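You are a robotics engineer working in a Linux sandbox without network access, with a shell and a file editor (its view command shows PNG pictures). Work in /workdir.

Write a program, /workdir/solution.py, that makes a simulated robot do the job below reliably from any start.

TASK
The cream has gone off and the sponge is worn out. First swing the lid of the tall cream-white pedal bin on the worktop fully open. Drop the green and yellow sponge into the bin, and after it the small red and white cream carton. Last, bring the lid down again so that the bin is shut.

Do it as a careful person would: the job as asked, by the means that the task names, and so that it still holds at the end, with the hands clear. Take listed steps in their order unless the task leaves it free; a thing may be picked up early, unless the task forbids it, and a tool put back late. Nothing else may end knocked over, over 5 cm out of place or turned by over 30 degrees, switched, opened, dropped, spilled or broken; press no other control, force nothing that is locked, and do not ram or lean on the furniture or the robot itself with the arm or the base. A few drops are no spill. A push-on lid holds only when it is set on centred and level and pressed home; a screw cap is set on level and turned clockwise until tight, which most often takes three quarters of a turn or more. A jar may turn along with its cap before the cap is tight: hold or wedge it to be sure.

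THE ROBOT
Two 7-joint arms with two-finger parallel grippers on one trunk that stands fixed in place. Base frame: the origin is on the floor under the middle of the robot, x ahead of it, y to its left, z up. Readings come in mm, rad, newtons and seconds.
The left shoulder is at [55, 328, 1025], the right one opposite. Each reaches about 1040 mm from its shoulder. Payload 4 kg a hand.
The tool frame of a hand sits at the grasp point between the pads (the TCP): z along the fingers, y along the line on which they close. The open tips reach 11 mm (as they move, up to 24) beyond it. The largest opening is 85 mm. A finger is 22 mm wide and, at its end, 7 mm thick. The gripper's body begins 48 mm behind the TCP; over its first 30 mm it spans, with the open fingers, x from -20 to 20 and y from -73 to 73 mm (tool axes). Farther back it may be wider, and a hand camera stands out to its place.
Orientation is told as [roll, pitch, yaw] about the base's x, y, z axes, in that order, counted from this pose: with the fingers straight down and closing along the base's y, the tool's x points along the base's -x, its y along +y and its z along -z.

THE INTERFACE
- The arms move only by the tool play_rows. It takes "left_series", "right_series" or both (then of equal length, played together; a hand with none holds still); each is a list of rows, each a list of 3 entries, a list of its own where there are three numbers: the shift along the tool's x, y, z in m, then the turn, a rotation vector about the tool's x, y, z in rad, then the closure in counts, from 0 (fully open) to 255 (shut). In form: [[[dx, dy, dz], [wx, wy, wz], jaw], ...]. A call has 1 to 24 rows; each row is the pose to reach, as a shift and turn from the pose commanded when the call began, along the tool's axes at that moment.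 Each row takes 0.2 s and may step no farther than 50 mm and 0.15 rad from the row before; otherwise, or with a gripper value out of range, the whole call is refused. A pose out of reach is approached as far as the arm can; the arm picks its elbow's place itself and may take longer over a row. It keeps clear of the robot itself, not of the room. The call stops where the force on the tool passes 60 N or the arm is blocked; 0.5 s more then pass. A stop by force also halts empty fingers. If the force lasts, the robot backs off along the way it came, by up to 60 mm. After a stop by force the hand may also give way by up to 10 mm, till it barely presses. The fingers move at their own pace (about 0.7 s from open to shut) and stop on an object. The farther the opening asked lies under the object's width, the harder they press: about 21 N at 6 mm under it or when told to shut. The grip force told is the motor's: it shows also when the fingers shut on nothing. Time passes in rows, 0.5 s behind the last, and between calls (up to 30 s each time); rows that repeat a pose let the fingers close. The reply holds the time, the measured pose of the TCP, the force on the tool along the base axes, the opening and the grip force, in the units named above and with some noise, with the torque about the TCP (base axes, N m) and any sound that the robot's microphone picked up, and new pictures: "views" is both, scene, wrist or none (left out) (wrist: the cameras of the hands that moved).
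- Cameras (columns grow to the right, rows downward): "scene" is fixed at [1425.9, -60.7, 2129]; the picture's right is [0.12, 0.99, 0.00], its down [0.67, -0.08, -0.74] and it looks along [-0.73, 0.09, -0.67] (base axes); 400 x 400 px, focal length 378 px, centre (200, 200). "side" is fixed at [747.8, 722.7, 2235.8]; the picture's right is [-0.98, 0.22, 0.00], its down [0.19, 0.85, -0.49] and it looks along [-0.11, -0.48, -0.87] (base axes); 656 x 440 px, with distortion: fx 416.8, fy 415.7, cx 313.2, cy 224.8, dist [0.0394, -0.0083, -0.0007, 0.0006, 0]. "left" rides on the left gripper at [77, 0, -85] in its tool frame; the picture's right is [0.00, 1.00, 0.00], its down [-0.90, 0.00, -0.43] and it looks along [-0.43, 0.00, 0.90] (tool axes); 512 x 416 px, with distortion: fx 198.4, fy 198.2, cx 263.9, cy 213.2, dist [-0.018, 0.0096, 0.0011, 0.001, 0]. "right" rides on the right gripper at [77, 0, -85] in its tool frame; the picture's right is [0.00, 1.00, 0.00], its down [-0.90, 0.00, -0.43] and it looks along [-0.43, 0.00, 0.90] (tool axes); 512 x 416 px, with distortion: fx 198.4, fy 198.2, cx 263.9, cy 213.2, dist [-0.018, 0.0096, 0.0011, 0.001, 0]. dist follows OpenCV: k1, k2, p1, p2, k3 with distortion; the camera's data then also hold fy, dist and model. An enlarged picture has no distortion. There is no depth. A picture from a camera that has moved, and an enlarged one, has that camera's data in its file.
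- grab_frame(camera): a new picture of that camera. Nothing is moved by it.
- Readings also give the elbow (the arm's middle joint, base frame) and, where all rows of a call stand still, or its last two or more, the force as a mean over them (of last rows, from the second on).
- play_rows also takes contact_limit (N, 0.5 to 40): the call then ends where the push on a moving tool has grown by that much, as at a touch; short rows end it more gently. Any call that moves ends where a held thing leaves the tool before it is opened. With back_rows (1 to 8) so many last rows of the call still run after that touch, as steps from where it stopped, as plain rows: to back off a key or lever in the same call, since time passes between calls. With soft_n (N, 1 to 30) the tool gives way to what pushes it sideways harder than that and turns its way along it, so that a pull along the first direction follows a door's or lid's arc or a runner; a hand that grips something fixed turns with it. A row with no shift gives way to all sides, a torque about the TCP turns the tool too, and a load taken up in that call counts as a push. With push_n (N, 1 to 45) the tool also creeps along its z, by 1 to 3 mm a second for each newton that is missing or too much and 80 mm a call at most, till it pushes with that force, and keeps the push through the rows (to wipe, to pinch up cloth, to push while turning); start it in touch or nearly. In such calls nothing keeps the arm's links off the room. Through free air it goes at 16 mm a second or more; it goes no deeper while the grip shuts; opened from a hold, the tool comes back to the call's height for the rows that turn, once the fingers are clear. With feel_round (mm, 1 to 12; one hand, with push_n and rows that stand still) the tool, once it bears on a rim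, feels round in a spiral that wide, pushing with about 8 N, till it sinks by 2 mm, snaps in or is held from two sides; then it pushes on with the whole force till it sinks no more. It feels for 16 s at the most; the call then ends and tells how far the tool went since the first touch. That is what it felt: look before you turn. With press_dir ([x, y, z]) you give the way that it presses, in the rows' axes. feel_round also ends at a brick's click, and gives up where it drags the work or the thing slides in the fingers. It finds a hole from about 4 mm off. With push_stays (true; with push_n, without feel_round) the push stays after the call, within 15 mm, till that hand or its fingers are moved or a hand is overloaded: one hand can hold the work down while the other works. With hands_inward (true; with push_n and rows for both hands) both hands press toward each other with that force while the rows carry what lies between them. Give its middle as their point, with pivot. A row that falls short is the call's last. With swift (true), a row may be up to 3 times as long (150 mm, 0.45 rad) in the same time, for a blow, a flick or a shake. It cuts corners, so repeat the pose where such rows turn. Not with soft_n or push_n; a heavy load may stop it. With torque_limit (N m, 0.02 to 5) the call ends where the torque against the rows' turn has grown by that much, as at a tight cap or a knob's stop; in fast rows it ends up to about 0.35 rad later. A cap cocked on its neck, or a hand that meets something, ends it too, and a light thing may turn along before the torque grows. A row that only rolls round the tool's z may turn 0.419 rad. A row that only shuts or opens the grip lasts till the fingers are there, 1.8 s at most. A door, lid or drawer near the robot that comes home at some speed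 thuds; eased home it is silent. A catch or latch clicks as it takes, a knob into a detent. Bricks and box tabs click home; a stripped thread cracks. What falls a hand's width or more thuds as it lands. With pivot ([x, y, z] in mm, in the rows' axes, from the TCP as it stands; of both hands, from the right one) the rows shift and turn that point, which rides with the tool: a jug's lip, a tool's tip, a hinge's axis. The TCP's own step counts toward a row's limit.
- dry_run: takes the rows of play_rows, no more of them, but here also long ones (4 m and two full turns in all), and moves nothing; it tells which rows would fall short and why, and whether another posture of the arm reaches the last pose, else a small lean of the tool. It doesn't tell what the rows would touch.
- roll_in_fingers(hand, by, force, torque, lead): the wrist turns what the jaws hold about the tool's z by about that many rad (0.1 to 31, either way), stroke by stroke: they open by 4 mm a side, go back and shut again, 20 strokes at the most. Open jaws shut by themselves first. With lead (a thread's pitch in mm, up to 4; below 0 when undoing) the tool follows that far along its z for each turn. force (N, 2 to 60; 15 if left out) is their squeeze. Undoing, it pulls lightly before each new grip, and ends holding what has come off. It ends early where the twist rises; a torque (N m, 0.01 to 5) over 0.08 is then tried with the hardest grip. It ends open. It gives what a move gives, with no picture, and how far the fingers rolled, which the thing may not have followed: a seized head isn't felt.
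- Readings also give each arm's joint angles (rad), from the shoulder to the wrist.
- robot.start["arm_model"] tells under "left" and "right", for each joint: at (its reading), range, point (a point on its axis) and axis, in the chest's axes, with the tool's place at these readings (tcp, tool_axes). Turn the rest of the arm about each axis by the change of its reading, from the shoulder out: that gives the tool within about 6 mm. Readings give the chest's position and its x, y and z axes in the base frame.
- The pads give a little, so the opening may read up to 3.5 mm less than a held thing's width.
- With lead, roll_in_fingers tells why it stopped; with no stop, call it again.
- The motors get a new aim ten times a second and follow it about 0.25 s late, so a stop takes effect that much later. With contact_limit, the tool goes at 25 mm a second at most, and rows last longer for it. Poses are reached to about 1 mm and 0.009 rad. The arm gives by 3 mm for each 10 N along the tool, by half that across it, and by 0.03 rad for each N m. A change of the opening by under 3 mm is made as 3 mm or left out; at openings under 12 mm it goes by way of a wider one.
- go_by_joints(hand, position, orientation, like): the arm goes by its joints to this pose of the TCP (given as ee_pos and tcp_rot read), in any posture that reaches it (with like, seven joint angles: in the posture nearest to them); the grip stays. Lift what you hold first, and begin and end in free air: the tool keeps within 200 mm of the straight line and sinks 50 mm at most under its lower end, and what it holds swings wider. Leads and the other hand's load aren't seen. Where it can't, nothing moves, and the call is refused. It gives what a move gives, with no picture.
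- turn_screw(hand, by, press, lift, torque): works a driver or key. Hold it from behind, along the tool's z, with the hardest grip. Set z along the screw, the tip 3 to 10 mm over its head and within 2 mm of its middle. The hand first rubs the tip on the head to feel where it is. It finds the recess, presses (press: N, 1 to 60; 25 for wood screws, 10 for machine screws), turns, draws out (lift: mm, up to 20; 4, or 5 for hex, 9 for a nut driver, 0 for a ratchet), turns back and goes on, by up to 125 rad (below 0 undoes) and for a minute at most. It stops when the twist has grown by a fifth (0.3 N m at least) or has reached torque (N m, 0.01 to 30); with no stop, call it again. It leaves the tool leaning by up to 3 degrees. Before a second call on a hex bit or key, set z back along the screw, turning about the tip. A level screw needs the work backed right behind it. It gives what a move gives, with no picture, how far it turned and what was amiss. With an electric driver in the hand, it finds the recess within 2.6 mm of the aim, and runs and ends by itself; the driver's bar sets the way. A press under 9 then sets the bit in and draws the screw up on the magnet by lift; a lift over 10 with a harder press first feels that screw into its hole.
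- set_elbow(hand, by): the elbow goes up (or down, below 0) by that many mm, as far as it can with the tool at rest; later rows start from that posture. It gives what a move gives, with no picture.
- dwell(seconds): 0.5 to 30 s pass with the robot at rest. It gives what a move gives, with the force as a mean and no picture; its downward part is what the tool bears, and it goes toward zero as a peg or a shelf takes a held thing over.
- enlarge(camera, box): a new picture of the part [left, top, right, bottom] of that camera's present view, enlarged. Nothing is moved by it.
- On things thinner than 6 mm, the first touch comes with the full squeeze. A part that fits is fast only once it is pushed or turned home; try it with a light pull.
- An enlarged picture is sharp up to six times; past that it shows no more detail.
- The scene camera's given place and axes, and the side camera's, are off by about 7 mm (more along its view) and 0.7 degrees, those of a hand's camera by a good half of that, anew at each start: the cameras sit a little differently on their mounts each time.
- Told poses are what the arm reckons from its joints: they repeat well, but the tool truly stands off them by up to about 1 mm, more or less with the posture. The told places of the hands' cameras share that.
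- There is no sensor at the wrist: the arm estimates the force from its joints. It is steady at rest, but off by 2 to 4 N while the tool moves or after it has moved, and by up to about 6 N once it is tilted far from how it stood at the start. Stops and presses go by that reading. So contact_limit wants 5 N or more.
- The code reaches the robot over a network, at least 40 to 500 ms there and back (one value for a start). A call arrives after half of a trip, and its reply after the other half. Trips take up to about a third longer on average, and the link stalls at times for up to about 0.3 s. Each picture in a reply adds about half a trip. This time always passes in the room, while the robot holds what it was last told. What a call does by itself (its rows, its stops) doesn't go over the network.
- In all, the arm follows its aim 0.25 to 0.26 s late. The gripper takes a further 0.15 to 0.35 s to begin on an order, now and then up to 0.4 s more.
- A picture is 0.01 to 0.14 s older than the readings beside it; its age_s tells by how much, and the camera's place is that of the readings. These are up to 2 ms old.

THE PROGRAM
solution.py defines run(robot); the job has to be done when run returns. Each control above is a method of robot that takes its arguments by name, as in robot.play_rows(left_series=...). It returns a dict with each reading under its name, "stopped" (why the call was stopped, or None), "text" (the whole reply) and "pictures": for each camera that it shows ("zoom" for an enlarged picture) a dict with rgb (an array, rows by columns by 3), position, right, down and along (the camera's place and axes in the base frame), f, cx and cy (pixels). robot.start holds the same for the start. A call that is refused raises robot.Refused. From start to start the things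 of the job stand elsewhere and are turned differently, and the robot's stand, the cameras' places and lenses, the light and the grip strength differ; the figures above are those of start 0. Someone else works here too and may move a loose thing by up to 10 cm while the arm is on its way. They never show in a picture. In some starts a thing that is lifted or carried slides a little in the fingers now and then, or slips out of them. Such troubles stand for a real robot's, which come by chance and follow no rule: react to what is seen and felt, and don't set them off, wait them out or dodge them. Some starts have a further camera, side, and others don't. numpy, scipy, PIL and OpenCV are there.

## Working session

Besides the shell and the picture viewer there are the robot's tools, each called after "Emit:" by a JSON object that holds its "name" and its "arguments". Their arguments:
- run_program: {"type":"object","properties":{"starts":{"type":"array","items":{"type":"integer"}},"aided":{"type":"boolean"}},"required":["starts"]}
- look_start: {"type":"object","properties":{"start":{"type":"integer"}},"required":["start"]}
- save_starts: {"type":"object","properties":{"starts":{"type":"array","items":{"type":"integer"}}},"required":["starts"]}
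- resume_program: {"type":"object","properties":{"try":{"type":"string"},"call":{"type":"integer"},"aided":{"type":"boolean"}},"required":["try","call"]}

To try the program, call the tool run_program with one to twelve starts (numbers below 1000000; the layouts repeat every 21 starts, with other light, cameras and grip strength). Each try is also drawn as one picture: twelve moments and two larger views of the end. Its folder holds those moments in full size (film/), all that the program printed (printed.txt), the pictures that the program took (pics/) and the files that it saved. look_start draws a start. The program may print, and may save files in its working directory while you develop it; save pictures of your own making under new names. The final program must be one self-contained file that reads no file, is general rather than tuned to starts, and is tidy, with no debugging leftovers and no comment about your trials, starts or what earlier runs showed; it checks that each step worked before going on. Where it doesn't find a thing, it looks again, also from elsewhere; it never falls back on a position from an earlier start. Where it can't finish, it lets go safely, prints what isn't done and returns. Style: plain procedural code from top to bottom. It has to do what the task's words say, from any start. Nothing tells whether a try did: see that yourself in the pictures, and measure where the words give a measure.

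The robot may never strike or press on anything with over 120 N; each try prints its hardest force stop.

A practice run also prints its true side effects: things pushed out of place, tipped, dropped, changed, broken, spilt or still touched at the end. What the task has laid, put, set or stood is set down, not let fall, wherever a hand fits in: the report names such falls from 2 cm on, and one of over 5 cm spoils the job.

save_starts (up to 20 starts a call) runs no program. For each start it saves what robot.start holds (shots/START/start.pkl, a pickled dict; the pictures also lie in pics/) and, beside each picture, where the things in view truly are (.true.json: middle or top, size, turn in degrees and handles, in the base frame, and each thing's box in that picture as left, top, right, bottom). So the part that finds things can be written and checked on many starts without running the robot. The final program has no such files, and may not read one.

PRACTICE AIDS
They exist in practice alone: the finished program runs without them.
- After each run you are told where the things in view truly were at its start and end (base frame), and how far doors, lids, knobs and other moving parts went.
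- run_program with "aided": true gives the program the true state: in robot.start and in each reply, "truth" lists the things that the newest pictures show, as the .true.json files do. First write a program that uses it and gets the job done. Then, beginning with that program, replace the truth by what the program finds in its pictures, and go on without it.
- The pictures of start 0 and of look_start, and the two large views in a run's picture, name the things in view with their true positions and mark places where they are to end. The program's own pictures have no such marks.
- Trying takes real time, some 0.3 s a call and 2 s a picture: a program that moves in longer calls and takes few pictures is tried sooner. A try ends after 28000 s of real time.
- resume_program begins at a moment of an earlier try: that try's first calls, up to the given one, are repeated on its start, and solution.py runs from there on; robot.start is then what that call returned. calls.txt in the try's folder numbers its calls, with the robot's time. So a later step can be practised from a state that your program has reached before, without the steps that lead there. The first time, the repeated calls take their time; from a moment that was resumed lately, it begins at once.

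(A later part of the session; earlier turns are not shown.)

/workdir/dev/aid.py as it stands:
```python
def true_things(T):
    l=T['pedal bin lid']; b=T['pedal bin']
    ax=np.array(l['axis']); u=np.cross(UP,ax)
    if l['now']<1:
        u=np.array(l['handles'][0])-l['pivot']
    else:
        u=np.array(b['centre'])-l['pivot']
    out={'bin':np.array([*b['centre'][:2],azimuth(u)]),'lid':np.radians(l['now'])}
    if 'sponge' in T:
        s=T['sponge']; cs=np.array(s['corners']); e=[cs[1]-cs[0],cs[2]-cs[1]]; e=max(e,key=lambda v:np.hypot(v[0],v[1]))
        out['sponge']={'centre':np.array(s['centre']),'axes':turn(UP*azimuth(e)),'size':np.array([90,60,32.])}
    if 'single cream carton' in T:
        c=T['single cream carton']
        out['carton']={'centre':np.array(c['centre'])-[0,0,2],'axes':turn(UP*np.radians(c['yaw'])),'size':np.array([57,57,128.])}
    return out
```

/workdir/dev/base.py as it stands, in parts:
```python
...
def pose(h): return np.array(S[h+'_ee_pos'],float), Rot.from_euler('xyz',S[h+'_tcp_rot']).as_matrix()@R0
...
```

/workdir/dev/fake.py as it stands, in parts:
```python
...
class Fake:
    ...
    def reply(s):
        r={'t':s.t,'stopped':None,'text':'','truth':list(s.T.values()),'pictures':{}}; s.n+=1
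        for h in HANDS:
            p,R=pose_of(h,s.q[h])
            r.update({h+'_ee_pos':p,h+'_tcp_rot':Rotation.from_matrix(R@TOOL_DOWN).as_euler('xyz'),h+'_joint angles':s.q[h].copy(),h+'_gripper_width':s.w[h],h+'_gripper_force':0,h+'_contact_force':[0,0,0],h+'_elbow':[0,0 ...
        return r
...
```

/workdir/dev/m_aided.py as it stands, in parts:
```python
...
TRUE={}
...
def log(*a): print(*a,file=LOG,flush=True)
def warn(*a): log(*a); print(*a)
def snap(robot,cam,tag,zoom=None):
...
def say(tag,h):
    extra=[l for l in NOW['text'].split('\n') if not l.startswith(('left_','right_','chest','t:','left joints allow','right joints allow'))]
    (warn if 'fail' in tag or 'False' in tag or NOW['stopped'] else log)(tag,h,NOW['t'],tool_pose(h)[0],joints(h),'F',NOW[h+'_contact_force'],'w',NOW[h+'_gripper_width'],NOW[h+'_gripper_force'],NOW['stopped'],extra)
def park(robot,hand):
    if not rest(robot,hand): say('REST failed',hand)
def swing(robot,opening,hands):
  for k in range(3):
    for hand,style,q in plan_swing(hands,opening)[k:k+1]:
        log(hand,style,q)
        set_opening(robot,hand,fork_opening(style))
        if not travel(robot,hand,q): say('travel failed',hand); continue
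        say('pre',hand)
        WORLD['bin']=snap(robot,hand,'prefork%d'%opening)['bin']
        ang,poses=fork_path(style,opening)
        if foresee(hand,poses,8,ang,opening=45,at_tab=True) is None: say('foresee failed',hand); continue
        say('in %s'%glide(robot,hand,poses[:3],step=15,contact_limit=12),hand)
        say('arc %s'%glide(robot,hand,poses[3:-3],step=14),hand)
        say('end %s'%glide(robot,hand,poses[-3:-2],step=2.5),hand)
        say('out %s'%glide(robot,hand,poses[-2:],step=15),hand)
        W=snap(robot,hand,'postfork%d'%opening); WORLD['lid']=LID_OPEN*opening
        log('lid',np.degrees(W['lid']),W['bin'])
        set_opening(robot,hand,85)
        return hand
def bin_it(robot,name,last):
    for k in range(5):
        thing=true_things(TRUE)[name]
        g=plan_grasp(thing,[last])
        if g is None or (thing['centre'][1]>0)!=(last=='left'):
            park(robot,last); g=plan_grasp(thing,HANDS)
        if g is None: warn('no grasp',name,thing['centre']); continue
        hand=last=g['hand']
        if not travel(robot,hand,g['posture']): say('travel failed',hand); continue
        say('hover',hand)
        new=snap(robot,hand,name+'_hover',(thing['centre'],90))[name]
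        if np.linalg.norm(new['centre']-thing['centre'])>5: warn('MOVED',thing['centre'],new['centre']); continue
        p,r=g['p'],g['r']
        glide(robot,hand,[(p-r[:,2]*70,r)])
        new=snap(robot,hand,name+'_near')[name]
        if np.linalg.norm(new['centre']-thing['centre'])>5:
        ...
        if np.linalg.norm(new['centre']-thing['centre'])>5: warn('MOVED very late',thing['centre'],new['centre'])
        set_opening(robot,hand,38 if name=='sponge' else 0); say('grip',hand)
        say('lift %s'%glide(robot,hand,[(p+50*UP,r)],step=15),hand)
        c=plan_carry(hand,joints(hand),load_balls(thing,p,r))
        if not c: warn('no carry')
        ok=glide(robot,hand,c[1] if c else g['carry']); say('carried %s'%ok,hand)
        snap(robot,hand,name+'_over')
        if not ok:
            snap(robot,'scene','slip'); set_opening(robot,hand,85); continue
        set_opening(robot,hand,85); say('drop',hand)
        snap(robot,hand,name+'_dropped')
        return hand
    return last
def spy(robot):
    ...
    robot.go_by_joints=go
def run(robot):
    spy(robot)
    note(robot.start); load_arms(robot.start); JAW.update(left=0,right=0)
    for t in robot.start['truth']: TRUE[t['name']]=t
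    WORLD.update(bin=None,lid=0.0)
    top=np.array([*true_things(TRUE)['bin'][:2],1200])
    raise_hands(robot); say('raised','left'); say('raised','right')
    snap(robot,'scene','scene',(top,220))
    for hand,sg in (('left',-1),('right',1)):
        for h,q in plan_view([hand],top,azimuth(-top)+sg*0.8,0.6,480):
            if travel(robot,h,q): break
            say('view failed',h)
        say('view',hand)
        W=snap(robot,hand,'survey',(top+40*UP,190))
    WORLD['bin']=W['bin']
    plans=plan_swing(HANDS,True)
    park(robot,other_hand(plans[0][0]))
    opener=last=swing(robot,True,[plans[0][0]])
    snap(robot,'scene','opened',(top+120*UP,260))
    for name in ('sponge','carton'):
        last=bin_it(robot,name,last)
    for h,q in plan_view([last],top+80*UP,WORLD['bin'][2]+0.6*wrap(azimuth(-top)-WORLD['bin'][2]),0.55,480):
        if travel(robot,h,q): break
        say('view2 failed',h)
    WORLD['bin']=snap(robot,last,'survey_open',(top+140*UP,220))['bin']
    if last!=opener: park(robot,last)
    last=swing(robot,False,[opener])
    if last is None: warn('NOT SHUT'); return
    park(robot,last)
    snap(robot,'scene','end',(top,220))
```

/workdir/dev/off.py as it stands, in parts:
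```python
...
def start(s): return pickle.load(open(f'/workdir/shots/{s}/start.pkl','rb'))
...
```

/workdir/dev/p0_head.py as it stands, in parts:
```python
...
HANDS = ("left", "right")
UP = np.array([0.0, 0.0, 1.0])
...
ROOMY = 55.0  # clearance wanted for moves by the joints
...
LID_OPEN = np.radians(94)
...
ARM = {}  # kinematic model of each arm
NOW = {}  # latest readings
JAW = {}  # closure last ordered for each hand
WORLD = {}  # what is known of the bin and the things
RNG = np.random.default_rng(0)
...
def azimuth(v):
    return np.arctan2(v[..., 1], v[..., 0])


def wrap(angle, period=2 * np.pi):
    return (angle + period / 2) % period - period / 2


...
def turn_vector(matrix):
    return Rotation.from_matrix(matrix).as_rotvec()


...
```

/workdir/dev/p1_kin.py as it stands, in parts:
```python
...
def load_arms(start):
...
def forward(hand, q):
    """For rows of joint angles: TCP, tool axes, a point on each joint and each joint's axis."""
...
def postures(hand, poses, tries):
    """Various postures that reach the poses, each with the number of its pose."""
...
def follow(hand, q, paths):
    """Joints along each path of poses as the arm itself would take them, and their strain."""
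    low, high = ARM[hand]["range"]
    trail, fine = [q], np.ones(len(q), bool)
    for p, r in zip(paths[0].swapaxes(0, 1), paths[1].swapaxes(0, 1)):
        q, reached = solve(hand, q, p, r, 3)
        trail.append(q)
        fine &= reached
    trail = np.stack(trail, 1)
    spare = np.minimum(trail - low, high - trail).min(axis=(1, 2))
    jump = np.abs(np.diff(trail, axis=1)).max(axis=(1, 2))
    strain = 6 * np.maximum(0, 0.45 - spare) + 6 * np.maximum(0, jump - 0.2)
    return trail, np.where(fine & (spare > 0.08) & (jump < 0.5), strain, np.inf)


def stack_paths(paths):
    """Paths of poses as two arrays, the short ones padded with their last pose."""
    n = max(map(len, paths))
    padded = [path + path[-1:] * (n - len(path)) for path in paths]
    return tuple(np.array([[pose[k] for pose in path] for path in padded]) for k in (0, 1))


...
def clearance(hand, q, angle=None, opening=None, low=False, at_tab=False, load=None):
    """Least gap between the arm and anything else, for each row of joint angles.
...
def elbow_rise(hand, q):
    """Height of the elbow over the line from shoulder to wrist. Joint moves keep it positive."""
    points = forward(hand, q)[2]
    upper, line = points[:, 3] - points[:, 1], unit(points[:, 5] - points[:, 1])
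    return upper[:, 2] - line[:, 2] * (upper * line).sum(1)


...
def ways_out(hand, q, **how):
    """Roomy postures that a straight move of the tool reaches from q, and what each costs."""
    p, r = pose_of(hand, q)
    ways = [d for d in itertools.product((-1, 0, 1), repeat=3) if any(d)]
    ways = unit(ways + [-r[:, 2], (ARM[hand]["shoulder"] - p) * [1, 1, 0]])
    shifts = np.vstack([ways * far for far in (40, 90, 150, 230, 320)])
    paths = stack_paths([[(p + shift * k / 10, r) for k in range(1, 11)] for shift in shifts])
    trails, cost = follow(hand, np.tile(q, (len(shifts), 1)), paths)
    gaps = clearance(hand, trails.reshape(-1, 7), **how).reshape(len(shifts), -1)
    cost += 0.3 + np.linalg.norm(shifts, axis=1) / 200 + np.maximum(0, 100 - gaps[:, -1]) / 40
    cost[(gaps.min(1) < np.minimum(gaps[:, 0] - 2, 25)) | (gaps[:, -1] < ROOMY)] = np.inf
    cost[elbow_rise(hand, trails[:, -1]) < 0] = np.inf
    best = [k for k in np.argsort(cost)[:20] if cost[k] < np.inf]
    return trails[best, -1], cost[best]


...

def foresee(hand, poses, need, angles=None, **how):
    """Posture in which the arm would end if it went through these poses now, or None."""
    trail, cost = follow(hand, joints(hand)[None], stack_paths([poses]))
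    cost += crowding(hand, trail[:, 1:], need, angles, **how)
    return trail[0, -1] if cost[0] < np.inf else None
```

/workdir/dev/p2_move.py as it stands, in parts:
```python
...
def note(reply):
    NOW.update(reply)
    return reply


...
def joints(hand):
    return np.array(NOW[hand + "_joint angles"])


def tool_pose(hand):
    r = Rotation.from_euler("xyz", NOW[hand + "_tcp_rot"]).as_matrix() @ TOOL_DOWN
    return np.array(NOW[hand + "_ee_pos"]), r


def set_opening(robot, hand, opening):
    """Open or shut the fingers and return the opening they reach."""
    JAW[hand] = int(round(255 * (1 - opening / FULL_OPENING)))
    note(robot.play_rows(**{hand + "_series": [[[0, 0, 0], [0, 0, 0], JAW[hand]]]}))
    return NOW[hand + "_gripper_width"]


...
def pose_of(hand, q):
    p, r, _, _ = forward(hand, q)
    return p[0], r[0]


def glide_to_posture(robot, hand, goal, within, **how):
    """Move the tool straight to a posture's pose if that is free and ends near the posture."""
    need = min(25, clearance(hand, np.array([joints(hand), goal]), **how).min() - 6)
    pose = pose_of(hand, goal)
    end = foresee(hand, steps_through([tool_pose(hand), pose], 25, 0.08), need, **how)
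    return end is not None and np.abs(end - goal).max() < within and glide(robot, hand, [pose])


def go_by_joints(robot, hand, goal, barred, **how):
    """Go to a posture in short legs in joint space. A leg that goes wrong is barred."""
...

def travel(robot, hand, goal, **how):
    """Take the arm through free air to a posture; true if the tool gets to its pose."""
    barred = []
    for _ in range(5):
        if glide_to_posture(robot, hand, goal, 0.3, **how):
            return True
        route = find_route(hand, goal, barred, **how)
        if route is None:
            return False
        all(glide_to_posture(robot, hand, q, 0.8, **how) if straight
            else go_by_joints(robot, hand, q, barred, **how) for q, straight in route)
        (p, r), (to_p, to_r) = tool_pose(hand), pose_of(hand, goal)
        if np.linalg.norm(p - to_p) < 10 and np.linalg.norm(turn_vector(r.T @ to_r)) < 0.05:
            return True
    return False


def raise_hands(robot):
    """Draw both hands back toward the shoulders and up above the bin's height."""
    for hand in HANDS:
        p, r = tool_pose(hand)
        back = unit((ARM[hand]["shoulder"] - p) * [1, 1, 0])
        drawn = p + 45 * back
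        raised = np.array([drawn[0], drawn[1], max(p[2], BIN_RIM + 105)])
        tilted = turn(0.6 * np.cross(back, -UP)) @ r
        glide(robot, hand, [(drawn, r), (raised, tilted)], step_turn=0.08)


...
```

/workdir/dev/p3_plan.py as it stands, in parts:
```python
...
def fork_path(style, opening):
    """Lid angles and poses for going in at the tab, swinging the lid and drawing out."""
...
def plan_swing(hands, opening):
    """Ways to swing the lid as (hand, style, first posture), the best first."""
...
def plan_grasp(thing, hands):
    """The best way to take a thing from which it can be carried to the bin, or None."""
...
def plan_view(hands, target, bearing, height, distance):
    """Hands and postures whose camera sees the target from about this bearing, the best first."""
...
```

```bash
cd /workdir/dev; cat > t6.py <<'E'
exec(open('fake.py').read()); exec(open('m_aided.py').read())
import pickle
seed=int(sys.argv[1])
_fr=find_route
CNT=[0]
def find_route(hand,goal,barred,**how):
    r=_fr(hand,goal,barred,**how)
    if r is None:
        CNT[0]+=1
        pickle.dump((n,hand,goal,barred,dict(NOW),dict(WORLD)),open(f'cases/{seed}_{n}_{CNT[0]}.pkl','wb'))
    return r
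for n in map(int,sys.argv[2:]) if sys.argv[2:] else range(21):
    t=time.time(); R=Fake(n,seed); TRUE.clear()
    try: run(R)
    except Exception as e:
        print('EXC',repr(e))
    print(n,'sim %.0f calls %d real %.0f'%(R.t,R.n,time.time()-t),flush=True)
E
mkdir -p cases; export OMP_NUM_THREADS=1 OPENBLAS_NUM_THREADS=1; (timeout 560 python3 t6.py 0 > f0.txt 2>&1 &  timeout 560 python3 t6.py 1 0 1 2 3 4 5 6 7 8 9 17 > f1.txt 2>&1; wait)
cat > t7.py <<'E'
exec(open('fake.py').read())
import pickle,glob
np.set_printoptions(precision=2,suppress=True,linewidth=200)
for f in sorted(glob.glob('cases/*.pkl')):
    n,hand,goal,barred,now,world=pickle.load(open(f,'rb'))
    load_arms(off.start(n)); NOW.update(now); WORLD.update(world)
    ends=np.array([joints(hand),goal])
    t=time.time(); r=find_route(hand,goal,barred); t=time.time()-t
    print(f[6:-4],hand,ends[0],ends[1],'gap',clearance(hand,ends).round(),'rise',elbow_rise(hand,ends).round(),'bar',len(barred),'ex',[len(ways_out(hand,q)[1]) for q in ends],r and len(r),'%.1f'%t)
E
python3 t7.py
```

```text
0_0_1 left [ 0.  -0.5  0.   1.6  0.   1.2  0. ] [ 0.49  0.1  -0.12  1.25  1.33  0.75 -1.3 ] gap [169.  42.] rise [ 39. 121.] bar 2 ex [20, 20] None 5.9
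0_10_12 right [ 0.85  0.03  1.07  0.81 -0.75  1.77  0.71] [ 1.6   0.68  0.66  1.33  1.38  0.96 -0.38] gap [149.  21.] rise [ 50. 185.] bar 0 ex [20, 1] None 7.5
0_10_13 right [ 0.85  0.03  1.07  0.81 -0.75  1.77  0.71] [ 1.59  0.68  0.64  1.33  1.39  0.97 -0.38] gap [149.  24.] rise [ 50. 186.] bar 0 ex [20, 1] None 4.2
0_15_14 right [ 0.75 -0.36  0.07  1.44  1.17  0.9  -1.03] [ 0.  -0.5  0.   1.6  0.   1.2  0. ] gap [113. 143.] rise [55. 39.] bar 2 ex [20, 20] None 6.2
0_17_15 left [-2.06 -0.61 -1.45  0.88 -1.26  1.24  0.47] [ 0.  -0.5  0.   1.6  0.   1.2  0. ] gap [ 84. 169.] rise [36. 39.] bar 2 ex [20, 20] None 8.2
0_17_16 left [-2.06 -0.61 -1.45  0.88 -1.26  1.24  0.47] [-0.7 -0.5  0.   1.6  0.   1.2  0. ] gap [84. 60.] rise [36. 39.] bar 0 ex [20, 20] None 7.3
0_18_17 right [-0.71 -0.3  -0.51  1.43 -0.53  1.36  0.33] [ 0.  -0.5  0.   1.6  0.   1.2  0. ] gap [ 83. 169.] rise [73. 39.] bar 2 ex [20, 20] None 6.0
0_18_18 left [-1.75 -1.09 -0.94  0.92 -1.03  0.6  -0.23] [-0.46  0.47 -0.63  1.21  0.07  1.3   1.28] gap [39. 70.] rise [-48. 153.] bar 0 ex [0, 20] 2 5.5
0_1_2 left [ 0.13 -0.15  0.49  0.97 -0.62  1.61 -0.88] [ 1.53 -0.25  1.37  1.39 -0.63  1.11  1.  ] gap [148.  76.] rise [ 45. 111.] bar 4 ex [20, 20] None 5.6
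0_1_3 left [-0.59 -0.22 -0.34  1.33 -0.54  1.47  0.57] [ 0.  -0.5  0.   1.6  0.   1.2  0. ] gap [109. 169.] rise [74. 39.] bar 2 ex [20, 20] None 5.6
0_2_4 left [ 0.54  0.34 -0.08  0.8   0.05  1.22 -0.03] [ 0.  -0.5  0.   1.6  0.   1.2  0. ] gap [ 79. 169.] rise [87. 39.] bar 2 ex [20, 20] None 6.3
0_3_5 right [ 1.68 -0.55  0.31  1.31  0.88  2.04  2.28] [ 0.33  0.52 -0.31  0.69 -0.77  1.36  1.01] gap [63. 76.] rise [ 4. 85.] bar 2 ex [0, 20] None 1.1
0_3_6 left [ 0.02 -0.47  0.18  1.85 -2.49 -0.52  2.56] [-1.8  -0.81 -1.88  1.06 -2.48 -1.84  1.67] gap [27. 65.] rise [76. 91.] bar 0 ex [20, 20] None 8.1
0_3_7 left [ 0.02 -0.47  0.18  1.85 -2.49 -0.52  2.56] [-1.78 -0.84 -1.8   1.06 -2.53 -1.81  1.71] gap [27. 62.] rise [76. 80.] bar 0 ex [20, 20] None 8.2
0_4_8 right [ 0.77  0.11 -0.16  1.5  -1.27 -0.96  1.47] [ 0.  -0.5  0.   1.6  0.   1.2  0. ] gap [105. 169.] rise [162.  39.] bar 2 ex [20, 20] None 6.8
0_6_10 right [ 0.  -0.5  0.   1.6  0.   1.2  0. ] [ 0.41  0.28  0.2   1.48  0.15  0.89 -0.42] gap [169.  80.] rise [ 39. 186.] bar 2 ex [20, 20] None 5.8
0_6_9 left [ 0.79 -0.61  0.62  1.63  2.9  -1.09 -2.51] [ 0.  -0.5  0.   1.6  0.   1.2  0. ] gap [231. 169.] rise [34. 39.] bar 2 ex [20, 20] None 7.4
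0_8_11 right [ 1.69 -0.55  0.31  1.31  0.88  2.04  2.28] [ 0.59  0.78  0.84  0.21 -1.72  1.62  0.86] gap [63. 76.] rise [ 5. 20.] bar 2 ex [0, 20] None 1.8
1_3_1 left [-1.76 -0.98 -1.5   1.06  0.39  1.73 -1.26] [ 0.77 -0.66 -0.01  1.99  1.79  1.61 -1.39] gap [64. 27.] rise [36. 35.] bar 0 ex [20, 20] None 9.6
1_3_2 left [-1.76 -0.98 -1.5   1.06  0.39  1.73 -1.26] [ 0.3  -0.67 -0.08  1.99  1.65  1.22 -1.45] gap [64. 27.] rise [36. 31.] bar 0 ex [20, 20] None 8.5
1_3_3 left [-1.76 -0.98 -1.5   1.06  0.39  1.73 -1.26] [ 0.43 -0.41  0.02  1.11  1.11  1.63 -0.73] gap [64. 53.] rise [36. 10.] bar 0 ex [20, 20] None 8.7
1_4_4 left [ 0.13 -0.01  0.6   0.83 -0.72  1.8  -0.11] [ 0.6   0.05  0.97  0.79 -0.79  1.79  0.73] gap [135. 149.] rise [49. 49.] bar 2 ex [20, 20] None 5.1
1_8_5 right [ 1.69 -0.55  0.31  1.31  0.88  2.04  2.28] [ 0.57  0.77  0.63  0.2  -1.52  1.6   0.86] gap [63. 76.] rise [ 5. 23.] bar 2 ex [0, 20] None 1.2
```

```bash
cd /workdir/dev; python3 - <<'E'
s=open('p1_kin.py').read()
a=s.index('def find_route('); b=s.index('def foresee(')
new='''def joint_distance(a, b):
    return np.linalg.norm((a - b) * [1.5, 1.5, 1.0, 1.2, 0.7, 0.7, 0.4], axis=-1)


def free_stretch(a, b, is_free):
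    """The postures on the joint move from a to b, up to the first that is not free."""
    line = np.linspace(a, b, int(joint_distance(a, b) / 0.04) + 2)
    free = is_free(line)
    return line if free.all() else line[:free.argmin()]


def is_open(a, b, is_free):
    stretch = free_stretch(a, b, is_free)
    return len(stretch) > 0 and np.allclose(stretch[-1], b)


def grow_trees(hand, firsts, lasts, is_free):
    """Corners of a way from one set of postures to another, by two random trees, or None."""
    trees = [[[q] for q in firsts], [[q] for q in lasts]]  # each entry: the way from a root
    for k in range(1200):
        target = firsts[0] + (lasts[0] - firsts[0]) * RNG.random()
        target += RNG.normal(0, RNG.uniform(0.2, 1.2), 7)
        target = np.clip(target, *(ARM[hand]["range"] + [[0.3], [-0.3]]))
        for second, tree in enumerate(trees[::1 if k % 2 else -1]):
            way = tree[joint_distance(np.array([way[-1] for way in tree]), target).argmin()]
            stretch = free_stretch(way[-1], target, is_free)
            if len(stretch) < 4:
                break
            tree.append(way + [stretch[-1]])
            if second and np.allclose(stretch[-1], target):
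                return trees[0][-1] + trees[1][-1][-2::-1]
            target = stretch[-1]
    return None


def pull_tight(way, is_free):
    """Shorten a way in joint space by dropping corners or drawing them in."""
    for _ in range(4):
        for k in range(len(way) - 2, 0, -1):
            before, corner, after = way[k - 1:k + 2]
            if is_open(before, after, is_free):
                del way[k]
                continue
            for share in (0.6, 0.3, 0.15):
                q = corner + share * ((before + after) / 2 - corner)
                if is_open(before, q, is_free) and is_open(q, after, is_free):
                    way[k] = q
                    break
    return way


def find_route(hand, goal, barred, **how):
    """Corners of a free way in joint space, or None. It passes none of the barred postures.

    From or to a cramped posture, it begins or ends a straight move of the tool away from it.
    """
    ends = np.array([joints(hand), goal])
    end_gaps, end_rises = clearance(hand, ends, **how), elbow_rise(hand, ends)

    def is_free(q):
        away = np.abs(q[:, None] - ends).max(-1)
        need = np.minimum(ROOMY - 10, (end_gaps - 3 + 50 * away).min(1))
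        rise = np.minimum(0, (end_rises - 15 + 40 * away).min(1))
        free = (clearance(hand, q, **how) >= need) & (elbow_rise(hand, q) >= rise)
        for posture in barred:
            free &= np.abs(q - posture).max(1) > 0.2
        return free

    sets = []
    for end, gap in zip(ends, end_gaps):
        q, cost = ways_out(hand, end, **how)
        q, cost = np.vstack([end, q]), np.append(max(0, ROOMY - gap) / 3, cost)
        keep = is_free(q) & (cost < cost[is_free(q)].min(initial=np.inf) + 2)
        if not keep.any():
            return None
        sets.append((q[keep], cost[keep]))
    (firsts, first_cost), (lasts, last_cost) = sets
    cost = first_cost[:, None] + last_cost + joint_distance(firsts[:, None], lasts)
    for a, b in zip(*np.unravel_index(np.argsort(cost, axis=None)[:80], cost.shape)):
        if is_open(firsts[a], lasts[b], is_free):
            return [firsts[a], lasts[b]]
    way = grow_trees(hand, firsts, lasts, is_free)
    return way and pull_tight(way, is_free)


'''
s=s[:a]+new+s[b:]
s=s.replace('''    spare = np.minimum(trail - low, high - trail).min(axis=(1, 2))
    jump = np.abs(np.diff(trail, axis=1)).max(axis=(1, 2))
    strain = 6 * np.maximum(0, 0.45 - spare) + 6 * np.maximum(0, jump - 0.2)
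    return trail, np.where(fine & (spare > 0.08) & (jump < 0.5), strain, np.inf)
''','''    spare = np.minimum(trail - low, high - trail).min(2)
    jump = np.abs(np.diff(trail, axis=1)).max(axis=(1, 2))
    fine &= (spare.min(1) >= np.minimum(0.08, spare[:, 0])) & (jump < 0.5)
    strain = 6 * np.maximum(0, 0.45 - spare.min(1)) + 6 * np.maximum(0, jump - 0.2)
    return trail, np.where(fine, strain, np.inf)
''')
open('p1_kin.py','w').write(s)
s=open('p2_move.py').read()
a=s.index('def travel('); b=s.index('def raise_hands(')
new='''def is_at(hand, q):
    """Whether the tool stands at the pose of this posture."""
    (p, r), (to_p, to_r) = tool_pose(hand), pose_of(hand, q)
    return np.linalg.norm(p - to_p) < 8 and np.linalg.norm(turn_vector(r.T @ to_r)) < 0.04


def travel(robot, hand, goal, **how):
    """Take the arm through free air to a posture; true if the tool gets to its pose."""
    barred = []
    for _ in range(5):
        if glide_to_posture(robot, hand, goal, 0.3, **how):
            return True
        route = find_route(hand, goal, barred, **how)
        if route is None:
            return False
        if is_at(hand, route[0]) or glide_to_posture(robot, hand, route[0], 0.35, **how):
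            if all(go_by_joints(robot, hand, q, barred, **how) for q in route[1:]):
                if not is_at(hand, goal):
                    glide_to_posture(robot, hand, goal, 0.8, **how)
            if is_at(hand, goal):
                return True
    return False


'''
open('p2_move.py','w').write(s[:a]+new+s[b:])
E
export OMP_NUM_THREADS=1 OPENBLAS_NUM_THREADS=1; python3 t7.py | awk '{print $1,$2,$(NF-1),$NF}' | tr '\n' ';'
```

```text
0_0_1 left None 0.1;0_10_12 right 5 1.6;0_10_13 right 5 0.9;0_15_14 right None 0.2;0_17_15 left 3 1.0;0_17_16 left 3 1.1;0_18_17 right None 0.3;0_18_18 left 3 0.5;0_1_2 left 3 0.3;0_1_3 left None 0.1;0_2_4 left None 0.2;0_3_5 right 2 0.3;0_3_6 left 4 1.3;0_3_7 left 4 1.2;0_4_8 right None 0.1;0_6_10 right None 0.1;0_6_9 left None 0.1;0_8_11 right 2 0.3;1_3_1 left 3 2.9;1_3_2 left 3 1.4;1_3_3 left 4 1.4;1_4_4 left 2 0.2;1_8_5 right 2 0.2;
```

```bash
cd /workdir/dev; python3 - <<'E'
s=open('p1_kin.py').read()
s=s.replace('''    cost[elbow_rise(hand, trails[:, -1]) < 0] = np.inf
    best = [k for k in np.argsort(cost)[:20] if cost[k] < np.inf]
    return trails[best, -1], cost[best]
''','''    return np.vstack([q, trails[:, -1]]), np.append(max(0, ROOMY - gaps[0, 0]) / 3, cost)
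''')
s=s.replace('''    """Roomy postures that a straight move of the tool reaches from q, and what each costs."""''',
'''    """A posture and those that straight moves of the tool reach from it, with their costs."""''')
s=s.replace('''    for end, gap in zip(ends, end_gaps):
        q, cost = ways_out(hand, end, **how)
        q, cost = np.vstack([end, q]), np.append(max(0, ROOMY - gap) / 3, cost)
        keep = is_free(q) & (cost < cost[is_free(q)].min(initial=np.inf) + 2)
        if not keep.any():
            return None
        sets.append((q[keep], cost[keep]))
''','''    for end in ends:
        q, cost = ways_out(hand, end, **how)
        cost[~is_free(q)] = np.inf
        best = [k for k in np.argsort(cost)[:25] if cost[k] < cost.min() + 2]
        if not best:
            return None
        sets.append((q[best], cost[best]))
''')
open('p1_kin.py','w').write(s)
E
export OMP_NUM_THREADS=1 OPENBLAS_NUM_THREADS=1; python3 t7.py | awk '{print $1,$2,$(NF-1),$NF}' | tr '\n' ';'; rm cases/*; (timeout 560 python3 t6.py 0 > f0.txt 2>&1 &  timeout 560 python3 t6.py 2 > f1.txt 2>&1; wait); grep -v sim f0.txt f1.txt | cut -c1-200; grep -c sim f0.txt f1.txt; ls cases
```

```text
0_0_1 left 2 0.3;0_10_12 right 5 1.0;0_10_13 right None 4.7;0_15_14 right 2 0.3;0_17_15 left 3 0.8;0_17_16 left 3 0.6;0_18_17 right 2 0.2;0_18_18 left 3 0.6;0_1_2 left 3 0.4;0_1_3 left 2 0.2;0_2_4 left 2 0.2;0_3_5 right 2 0.2;0_3_6 left 3 0.7;0_3_7 left 3 1.0;0_4_8 right 2 0.2;0_6_10 right 2 0.2;0_6_9 left 2 0.2;0_8_11 right 2 0.2;1_3_1 left 4 1.1;1_3_2 left 4 1.0;1_3_3 left 5 1.2;1_4_4 left 2 0.2;1_8_5 right 2 0.2;f0.txt:EXC IndexError('list index out of range')
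f0.txt:foresee failed left 147.00000000000003 [ 581.36  193.99 1514.21] [-0.71 -0.24 -0.87  1.45  0.41  0.32 -0.64] F [0, 0, 0] w 26.000000000000004 0 None ['']
f0.txt:21
f1.txt:21
```

```bash
cd /workdir/dev; grep -B1 -A1 -E "EXC|foresee" f0.txt | cut -c1-150; python3 - <<'E'
s=open('m_aided.py').read()
a=s.index('def bin_it('); b=s.index('        if g is None: warn(')
s=s[:a]+'''def bin_it(robot,name):
    for k in range(5):
        thing=true_things(TRUE)[name]
        g=plan_grasp(thing,HANDS)
'''+s[b:]
s=s.replace("hand=last=g['hand']","hand=g['hand']").replace("        return hand\n    return last\n","        park(robot,hand); return\n")
s=s.replace("set_opening(robot,hand,85); continue","set_opening(robot,hand,85); park(robot,hand); snap(robot,hand,'slip_rest'); snap(robot,'scene','slip_rest'); continue")
s=s.replace("        set_opening(robot,hand,85)\n        return hand","        set_opening(robot,hand,85); park(robot,hand)\n        return hand")
a=s.index('def run(')
s=s[:a]+'''def run(robot):
    spy(robot)
    note(robot.start); load_arms(robot.start); JAW.update(left=0,right=0)
    for t in robot.start['truth']: TRUE[t['name']]=t
    log('cams',list(robot.start['pictures']))
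    WORLD.update(bin=None,lid=0.0)
    top=np.array([*true_things(TRUE)['bin'][:2],1200])
    raise_hands(robot); say('raised','left'); say('raised','right')
    for cam in ('scene','left','right'): snap(robot,cam,'raised')
    WORLD['bin']=true_things(TRUE)['bin']
    for hand,sg in (('left',-1),('right',1)):
        for h,q in plan_view([hand],top,azimuth(-top)+sg*0.8,0.6,480):
            if travel(robot,h,q): break
            say('view failed',h)
        say('view',hand)
        W=snap(robot,hand,'survey',(top+40*UP,190))
        park(robot,hand)
    WORLD['bin']=W['bin']
    opener=swing(robot,True,HANDS)
    for cam in ('scene','left','right'): snap(robot,cam,'opened')
    for name in ('sponge','carton'):
        bin_it(robot,name)
    for h,q in plan_view([opener],top+80*UP,WORLD['bin'][2]+0.6*wrap(azimuth(-top)-WORLD['bin'][2]),0.55,480):
        if travel(robot,h,q): break
        say('view2 failed',h)
    WORLD['bin']=snap(robot,opener,'survey_open',(top+140*UP,220))['bin']
    last=swing(robot,False,[opener])
    if last is None: warn('NOT SHUT'); return
    for cam in ('scene','left','right'): snap(robot,cam,'end')
'''
open('m_aided.py','w').write(s)
E
export OMP_NUM_THREADS=1 OPENBLAS_NUM_THREADS=1; rm -f cases/*; (timeout 560 python3 t6.py 0 > f0.txt 2>&1 &  timeout 560 python3 t6.py 3 > f1.txt 2>&1; wait); grep -A1 -v sim f0.txt f1.txt | cut -c1-200; grep -c sim f0.txt f1.txt; ls cases; tr '\n' ';' < f0.txt
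```

```text
7 sim 189 calls 89 real 13
EXC IndexError('list index out of range')
8 sim 28 calls 13 real 1
--
13 sim 156 calls 76 real 9
foresee failed left 147.00000000000003 [ 581.36  193.99 1514.21] [-0.71 -0.24 -0.87  1.45  0.41  0.32 -0.64] F [0, 0, 0] w 26.000000000000004 0 None [
14 sim 184 calls 89 real 8
f1.txt:foresee failed left 142.99999999999997 [ 502.42  701.07 1516.99] [ 1.37 -0.59  1.89  0.79 -0.69  1.21  0.98] F [0, 0, 0] w 34.333333333333336 0 None ['']
f1.txt:foresee failed left 146.2 [ 501.24  700.46 1499.24] [ 1.18 -0.63  1.72  1.14 -0.92  0.96  1.19] F [0, 0, 0] w 34.333333333333336 0 None ['']
f1.txt:foresee failed left 149.4 [ 502.42  701.07 1516.99] [ 1.37 -0.59  1.89  0.79 -0.69  1.21  0.98] F [0, 0, 0] w 34.333333333333336 0 None ['']
f1.txt:NOT SHUT
f1.txt-8 sim 149 calls 81 real 6
f0.txt:21
f1.txt:21
0 sim 192 calls 95 real 9;1 sim 195 calls 98 real 6;2 sim 180 calls 92 real 11;3 sim 203 calls 100 real 11;4 sim 172 calls 88 real 8;5 sim 161 calls 83 real 8;6 sim 188 calls 95 real 9;7 sim 176 calls 90 real 8;8 sim 179 calls 91 real 6;9 sim 185 calls 93 real 6;10 sim 187 calls 93 real 9;11 sim 177 calls 91 real 9;12 sim 173 calls 89 real 6;13 sim 183 calls 93 real 9;14 sim 167 calls 86 real 7;15 sim 186 calls 94 real 10;16 sim 162 calls 84 real 8;17 sim 189 calls 95 real 10;18 sim 173 calls 88 real 9;19 sim 165 calls 85 real 10;20 sim 199 calls 99 real 10;
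```

```bash
cd /workdir/dev; cat > t8.py <<'E'
exec(open('fake.py').read())
np.set_printoptions(precision=2,suppress=True,linewidth=200)
R=Fake(8,0); note(R.start); JAW.update(left=0,right=0)
W=true_things(R.T); WORLD.update(bin=W['bin'],lid=LID_OPEN)
R.q={h:np.array([-0.7,-0.5,0,1.6,0,1.2,0]) for h in HANDS}; note(R.reply())
P=plan_swing(HANDS,False)
for hand,style,q in P[:12]:
    ang,poses=fork_path(style,False)
    tr,c=follow(hand,q[None],stack_paths([poses]))
    print(hand,style['side'],np.degrees(style['swing']),round(np.degrees(style['tilt'])),q,tr[0,-1],c,clearance(hand,tr[0,1:],ang,opening=45,at_tab=True).min().round())
hand,style,q=P[0]; ang,poses=fork_path(style,False)
tr,c=follow(hand,np.array([[ 1.37,-0.59,1.89,0.79,-0.69,1.21,0.98]]),stack_paths([poses]))
print(c,tr[0,-1],clearance(hand,tr[0,1:],ang,opening=45,at_tab=True).round())
print(forward(hand,tr[0,-1])[2][0].round())
E
python3 t8.py
```

```text
left 1 [  0. -12.] 30 [-1.88  0.75 -1.6   1.08 -0.62  0.84  1.04] [-2.13  1.39 -2.09  1.74 -0.03  1.09  2.61] [0.08] 21.0
left 1 [  0. -12.] 30 [-1.76  0.49 -0.95  1.09  1.89 -1.14 -1.86] [-2.25  0.7  -1.26  1.74  2.28 -1.56  0.33] [0.] 21.0
left 1 [0. 0.] 42 [-1.85  0.33 -1.02  1.04  2.14 -1.03 -2.06] [-2.29  0.9  -1.52  1.74  2.45 -1.37  0.15] [0.35] 33.0
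left 1 [25.  0.] 30 [ 1.35 -0.64  1.72  0.79 -0.52  1.17  0.91] [ 0.52 -1.26  0.92  2.21 -0.21  0.59  2.61] [1.16] 37.0
left 1 [25.  0.] 30 [ 1.36 -0.61  1.82  0.79 -0.63  1.19  0.95] [ 0.45 -1.18  0.99  2.21 -0.41  0.64  2.83] [1.55] 37.0
left 1 [25.  0.] 30 [-1.7   0.74 -1.64  0.73 -0.19  1.12  0.78] [-2.44  1.4  -2.32  2.17  0.25  0.59  2.17] [0.9] 24.0
left 1 [0. 0.] 42 [ 1.08 -0.37  1.81  1.09  2.28 -0.98 -2.1 ] [ 0.84 -1.16  1.3   1.79  2.74 -1.18 -0.16] [1.06] 33.0
left 1 [25.  0.] 30 [-1.69  0.62 -1.25  0.73 -0.62  1.19  0.94] [-2.66  1.15 -2.08  2.17 -0.45  0.66  2.91] [2.09] 37.0
left 1 [0. 0.] 42 [-1.66  0.25 -0.65  1.04  1.94 -1.14 -2.  ] [-2.1   0.53 -0.91  1.74  2.13 -1.77  0.48] [1.41] 33.0
left 1 [25.  0.] 42 [ 1.09 -0.35  1.86  1.09  2.23 -1.   -2.08] [ 0.35 -1.05  1.09  2.21  2.47 -0.75 -0.03] [1.29] 37.0
left 1 [ 25. -12.] 30 [ 1.18 -0.64  1.68  1.14  2.26 -0.94 -1.98] [ 0.44 -1.16  1.    2.21  2.69 -0.65 -0.27] [1.16] 21.0
left 1 [25.  0.] 42 [ 1.11 -0.34  1.91  1.09  2.19 -1.02 -2.06] [ 0.31 -0.98  1.14  2.21  2.37 -0.82  0.08] [1.36] 37.0
[inf] [ 0.85 -1.19  1.27  1.79 -0.36  1.16  2.94] [64. 39. 21. 23. 24. 26. 26. 27. 28. 30. 31. 32. 34. 35. 36. 34. 33. 55. 81.]
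[[  60.  330.  896.]
 [  64.  333. 1025.]
 [ -61.  484. 1103.]
 [-190.  628. 1187.]
 [  -1.  704. 1231.]
 [  95.  745. 1251.]
 [ 217.  630. 1251.]]
```

```bash
cd /workdir/dev; python3 - <<'E'
s=open('p1_kin.py').read()
s=s.replace("strain = 6 * np.maximum(0, 0.45 - spare.min(1)) + 6 * np.maximum(0, jump - 0.2)","strain = 24 * np.maximum(0, 0.55 - spare.min(1)) ** 2 + 6 * np.maximum(0, jump - 0.2)")
open('p1_kin.py','w').write(s)
s=open('m_aided.py').read()
s=s.replace('''  for k in range(3):
    for hand,style,q in plan_swing(hands,opening)[k:k+1]:
''','''  failed=[]
  for k in range(5):
    for hand,style,q in [p for p in plan_swing(hands,opening) if all(p[0]!=h or np.abs(p[2]-f).max()>0.6 for h,f in failed)][:1]:
        failed.append((hand,q))
''')
open('m_aided.py','w').write(s)
E
cat p0_head.py p1_kin.py p2_move.py p3_plan.py aid.py m_aided.py > ../solution.py; export OMP_NUM_THREADS=1 OPENBLAS_NUM_THREADS=1; (timeout 560 python3 t6.py 4 > f0.txt 2>&1 &  timeout 560 python3 t6.py 3 > f1.txt 2>&1; wait); grep -A1 -v sim f0.txt f1.txt | cut -c1-200; grep -c sim f0.txt f1.txt; ls cases
```

```text
f0.txt:foresee failed right 56.0 [ 524.66 -227.13 1251.  ] [-0.51  0.24 -0.02  1.95  1.57 -1.55  0.62] F [0, 0, 0] w 47.666666666666664 0 None ['']
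f0.txt:foresee failed right 65.0 [ 524.66 -227.13 1251.  ] [-1.32  0.48 -1.15  1.92  1.79 -1.09  0.57] F [0, 0, 0] w 47.666666666666664 0 None ['']
f0.txt-1 sim 190 calls 98 real 8
--
f0.txt:no grasp sponge [815.03 307.59 916.  ]
f0.txt:no grasp sponge [815.03 307.59 916.  ]
f0.txt:no grasp sponge [815.03 307.59 916.  ]
f0.txt:no grasp sponge [815.03 307.59 916.  ]
f0.txt:no grasp sponge [815.03 307.59 916.  ]
f0.txt-14 sim 135 calls 68 real 38
--
f0.txt:no grasp sponge [703.03 266.59 916.  ]
f0.txt:no grasp sponge [703.03 266.59 916.  ]
f0.txt:no grasp sponge [703.03 266.59 916.  ]
f0.txt:no grasp sponge [703.03 266.59 916.  ]
f0.txt:no grasp sponge [703.03 266.59 916.  ]
f0.txt-18 sim 143 calls 70 real 17
f0.txt:21
f1.txt:21
```

Emit:
{"name": "run_program", "arguments": {"starts": [25,28,31,32,35,38], "aided": true}}

```text
start 25: the program ran to its end; ended at 182 s after 91 calls; force stops 0; side effects: none; picture: runs/008_start25/film.png
truly, at the start (base frame, mm): pedal bin lid middle [688.0, 24.0, 1263.0], turned to -0.0 degrees (shut 0.0, open 94.0); sponge middle [593.0, 315.0, 916.0]; pedal bin middle [688.0, 25.0, 1072.0], turned -2.0 degrees; single cream carton middle [502.0, -435.0, 966.0], turned 22.0 degrees; lid middle [502.0, -435.0, 1031.0], turned 21.0 degrees; pedal middle [683.0, -125.0, 939.0], turned to -0.0 degrees (shut 0.0, open 6.0); teaspoon middle [725.0, 270.0, 907.0], turned -96.0 degrees
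truly, at the end (base frame, mm): pedal bin lid middle [687.0, 24.0, 1263.0], turned to -0.0 degrees (shut 0.0, open 94.0); sponge middle [755.0, 39.0, 950.0]; pedal bin middle [687.0, 25.0, 1072.0], turned -2.0 degrees; single cream carton middle [641.0, 21.0, 952.0], turned 107.0 degrees
truly, parts that move: pedal bin lid turns from 0 (shut) to 94 (open) degrees: -0 at the start, -0 to 94 on the way, -0 at the end; pedal turns from 0 (shut) to 6 (open) degrees: -0 at the start, -0 to -0 on the way, -0 at the end; top left drawer unit drawer slides from 0 (shut) to 475 (open) mm: 0 at the start, 0 to 0 on the way, 0 at the end; middle ring key slides from 0 (shut) to 2 (open) mm: -0 at the start, -0 to -0 on the way, -0 at the end; right ring key slides from 0 (shut) to 2 (open) mm: -0 at the start, -0 to -0 on the way, -0 at the end; front left ring key slides from 0 (shut) to 2 (open) mm: -0 at the start, -0 to -0 on the way, -0 at the end; hob minus key slides from 0 (shut) to 2 (open) mm: -0 at the start, -0 to -0 on the way, -0 at the end; back left ring key slides from 0 (shut) to 2 (open) mm: -0 at the start, -0 to -0 on the way, -0 at the end

start 28: the program ran to its end; ended at 222 s after 91 calls; force stops 0; side effects: none; picture: runs/008_start28/film.png
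truly, at the start (base frame, mm): pedal bin lid middle [725.0, 63.0, 1263.0], turned to -0.0 degrees (shut 0.0, open 94.0); sponge middle [648.0, 508.0, 916.0]; pedal bin middle [725.0, 62.0, 1072.0], turned 171.0 degrees; single cream carton middle [531.0, -271.0, 966.0], turned -6.0 degrees; lid middle [531.0, -271.0, 1031.0], turned -6.0 degrees; pedal middle [748.0, 210.0, 939.0], turned to -0.0 degrees (shut 0.0, open 6.0)
truly, at the end (base frame, mm): pedal bin lid middle [725.0, 63.0, 1263.0], turned to -0.0 degrees (shut 0.0, open 94.0); sponge middle [794.0, 76.0, 940.0]; pedal bin middle [724.0, 62.0, 1072.0], turned 171.0 degrees; single cream carton middle [712.0, 19.0, 952.0], turned -162.0 degrees
truly, parts that move: pedal bin lid turns from 0 (shut) to 94 (open) degrees: -0 at the start, -0 to 94 on the way, -0 at the end; pedal turns from 0 (shut) to 6 (open) degrees: -0 at the start, -0 to -0 on the way, -0 at the end; hob plus key slides from 0 (shut) to 2 (open) mm: -0 at the start, -0 to -0 on the way, -0 at the end; hob minus key slides from 0 (shut) to 2 (open) mm: -0 at the start, -0 to -0 on the way, -0 at the end; right ring key slides from 0 (shut) to 2 (open) mm: -0 at the start, -0 to -0 on the way, -0 at the end; middle ring key slides from 0 (shut) to 2 (open) mm: -0 at the start, -0 to -0 on the way, -0 at the end; top left drawer unit drawer slides from 0 (shut) to 475 (open) mm: 0 at the start, 0 to 0 on the way, 0 at the end; hob power key slides from 0 (shut) to 2 (open) mm: -0 at the start, -0 to -0 on the way, -0 at the end

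start 31: the program ran to its end; ended at 183 s after 96 calls; force stops 0; side effects: none; picture: runs/008_start31/film.png
truly, at the start (base frame, mm): pedal bin lid middle [650.0, 41.0, 1263.0], turned to -0.0 degrees (shut 0.0, open 94.0); sponge middle [603.0, 375.0, 916.0]; pedal bin middle [650.0, 40.0, 1072.0], turned -180.0 degrees; single cream carton middle [466.0, -102.0, 966.0], turned 167.0 degrees; lid middle [466.0, -102.0, 1031.0], turned 167.0 degrees; pedal middle [650.0, 190.0, 939.0], turned to -0.0 degrees (shut 0.0, open 6.0); teaspoon middle [725.0, 320.0, 907.0], turned -96.0 degrees
truly, at the end (base frame, mm): pedal bin lid middle [649.0, 41.0, 1263.0], turned to -0.0 degrees (shut 0.0, open 94.0); sponge middle [710.0, -6.0, 973.0]; pedal bin middle [649.0, 40.0, 1072.0], turned -180.0 degrees; single cream carton middle [645.0, 77.0, 952.0], turned -110.0 degrees
truly, parts that move: pedal bin lid turns from 0 (shut) to 94 (open) degrees: -0 at the start, -0 to 94 on the way, -0 at the end; pedal turns from 0 (shut) to 6 (open) degrees: -0 at the start, -0 to -0 on the way, -0 at the end; hob plus key slides from 0 (shut) to 2 (open) mm: -0 at the start, -0 to -0 on the way, -0 at the end; middle ring key slides from 0 (shut) to 2 (open) mm: -0 at the start, -0 to -0 on the way, -0 at the end; front left ring key slides from 0 (shut) to 2 (open) mm: -0 at the start, -0 to -0 on the way, -0 at the end; right ring key slides from 0 (shut) to 2 (open) mm: -0 at the start, -0 to -0 on the way, -0 at the end; back left ring key slides from 0 (shut) to 2 (open) mm: -0 at the start, -0 to -0 on the way, -0 at the end; hob minus key slides from 0 (shut) to 2 (open) mm: -0 at the start, -0 to -0 on the way, -0 at the end

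start 32: the program ran to its end; ended at 180 s after 90 calls; force stops 0; side effects: none; picture: runs/008_start32/film.png
truly, at the start (base frame, mm): pedal bin lid middle [630.0, 60.0, 1263.0], turned to -0.0 degrees (shut 0.0, open 94.0); sponge middle [557.0, 394.0, 916.0]; pedal bin middle [630.0, 61.0, 1072.0], turned 2.0 degrees; single cream carton middle [593.0, -366.0, 966.0], turned 132.0 degrees; lid middle [593.0, -366.0, 1031.0], turned 132.0 degrees; pedal middle [636.0, -89.0, 939.0], turned to -0.0 degrees (shut 0.0, open 6.0)
truly, at the end (base frame, mm): pedal bin lid middle [630.0, 60.0, 1263.0], turned to -0.0 degrees (shut 0.0, open 94.0); sponge middle [658.0, 79.0, 940.0]; pedal bin middle [630.0, 61.0, 1072.0], turned 2.0 degrees; single cream carton middle [621.0, -15.0, 994.0], turned 149.0 degrees
truly, parts that move: pedal bin lid turns from 0 (shut) to 94 (open) degrees: -0 at the start, -0 to 94 on the way, -0 at the end; pedal turns from 0 (shut) to 6 (open) degrees: -0 at the start, -0 to -0 on the way, -0 at the end; top left drawer unit drawer slides from 0 (shut) to 475 (open) mm: 0 at the start, 0 to 0 on the way, 0 at the end; middle ring key slides from 0 (shut) to 2 (open) mm: -0 at the start, -0 to -0 on the way, -0 at the end; front left ring key slides from 0 (shut) to 2 (open) mm: -0 at the start, -0 to -0 on the way, -0 at the end; right ring key slides from 0 (shut) to 2 (open) mm: -0 at the start, -0 to -0 on the way, -0 at the end; second left drawer unit drawer slides from 0 (shut) to 475 (open) mm: 0 at the start, 0 to 0 on the way, 0 at the end; back left ring key slides from 0 (shut) to 2 (open) mm: -0 at the start, -0 to -0 on the way, -0 at the end
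lift False right 129.7 [ 593.2 -365.3 1052.6] [ 0.1   0.43  0.47  1.35 -0.44  1.28  1.15] F [1.9, -0.7, 1.3] w 44.7 0.2 stopped in row 4 (right hand): the held thing left the tool; the commanded pose is now the measured one ['stopped in row 4 (right hand): the held thing left the tool; the commanded pose is now the measured one']

start 35: the program ran to its end; ended at 176 s after 89 calls; force stops 0; side effects: none; picture: runs/008_start35/film.png
truly, at the start (base frame, mm): pedal bin lid middle [686.0, 45.0, 1263.0], turned to -0.0 degrees (shut 0.0, open 94.0); sponge middle [753.0, 306.0, 916.0]; pedal bin middle [686.0, 46.0, 1072.0], turned -1.0 degrees; single cream carton middle [763.0, -402.0, 966.0], turned 72.0 degrees; lid middle [763.0, -402.0, 1031.0], turned 72.0 degrees; pedal middle [683.0, -104.0, 939.0], turned to -0.0 degrees (shut 0.0, open 6.0)
truly, at the end (base frame, mm): pedal bin lid middle [686.0, 45.0, 1263.0], turned to -0.0 degrees (shut 0.0, open 94.0); sponge middle [730.0, 41.0, 941.0]; pedal bin middle [686.0, 46.0, 1072.0], turned -1.0 degrees; single cream carton middle [641.0, 44.0, 966.0], turned 101.0 degrees
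truly, parts that move: pedal bin lid turns from 0 (shut) to 94 (open) degrees: -0 at the start, -0 to 94 on the way, -0 at the end; pedal turns from 0 (shut) to 6 (open) degrees: -0 at the start, -0 to -0 on the way, -0 at the end; top left drawer unit drawer slides from 0 (shut) to 475 (open) mm: 0 at the start, 0 to 0 on the way, 0 at the end; back left ring key slides from 0 (shut) to 2 (open) mm: -0 at the start, -0 to -0 on the way, -0 at the end; hob power key slides from 0 (shut) to 2 (open) mm: -0 at the start, -0 to -0 on the way, -0 at the end; front left ring key slides from 0 (shut) to 2 (open) mm: -0 at the start, -0 to -0 on the way, -0 at the end; middle ring key slides from 0 (shut) to 2 (open) mm: -0 at the start, -0 to -0 on the way, -0 at the end; right ring key slides from 0 (shut) to 2 (open) mm: -0 at the start, -0 to -0 on the way, -0 at the end

start 38: the program ran to its end; ended at 175 s after 91 calls; force stops 0; side effects: none; picture: runs/008_start38/film.png
truly, at the start (base frame, mm): pedal bin lid middle [627.0, 74.0, 1263.0], turned to -0.0 degrees (shut 0.0, open 94.0); sponge middle [629.0, 473.0, 916.0]; pedal bin middle [627.0, 75.0, 1072.0], turned -18.0 degrees; single cream carton middle [550.0, -419.0, 966.0], turned 45.0 degrees; lid middle [550.0, -419.0, 1031.0], turned 45.0 degrees; pedal middle [579.0, -67.0, 939.0], turned to -0.0 degrees (shut 0.0, open 6.0)
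truly, at the end (base frame, mm): pedal bin lid middle [626.0, 74.0, 1263.0], turned to -0.0 degrees (shut 0.0, open 94.0); sponge middle [658.0, 20.0, 957.0]; pedal bin middle [626.0, 75.0, 1072.0], turned -19.0 degrees; single cream carton middle [570.0, 76.0, 990.0], turned 89.0 degrees
truly, parts that move: pedal bin lid turns from 0 (shut) to 94 (open) degrees: -0 at the start, -0 to 94 on the way, -0 at the end; pedal turns from 0 (shut) to 6 (open) degrees: -0 at the start, -0 to -0 on the way, -0 at the end; top left drawer unit drawer slides from 0 (shut) to 475 (open) mm: 0 at the start, 0 to 0 on the way, 0 at the end; hob power key slides from 0 (shut) to 2 (open) mm: -0 at the start, -0 to -0 on the way, -0 at the end; back left ring key slides from 0 (shut) to 2 (open) mm: -0 at the start, -0 to -0 on the way, -0 at the end; front left ring key slides from 0 (shut) to 2 (open) mm: -0 at the start, -0 to -0 on the way, -0 at the end; middle ring key slides from 0 (shut) to 2 (open) mm: -0 at the start, -0 to -0 on the way, -0 at the end; second left drawer unit drawer slides from 0 (shut) to 475 (open) mm: 0 at the start, 0 to 0 on the way, 0 at the end
```

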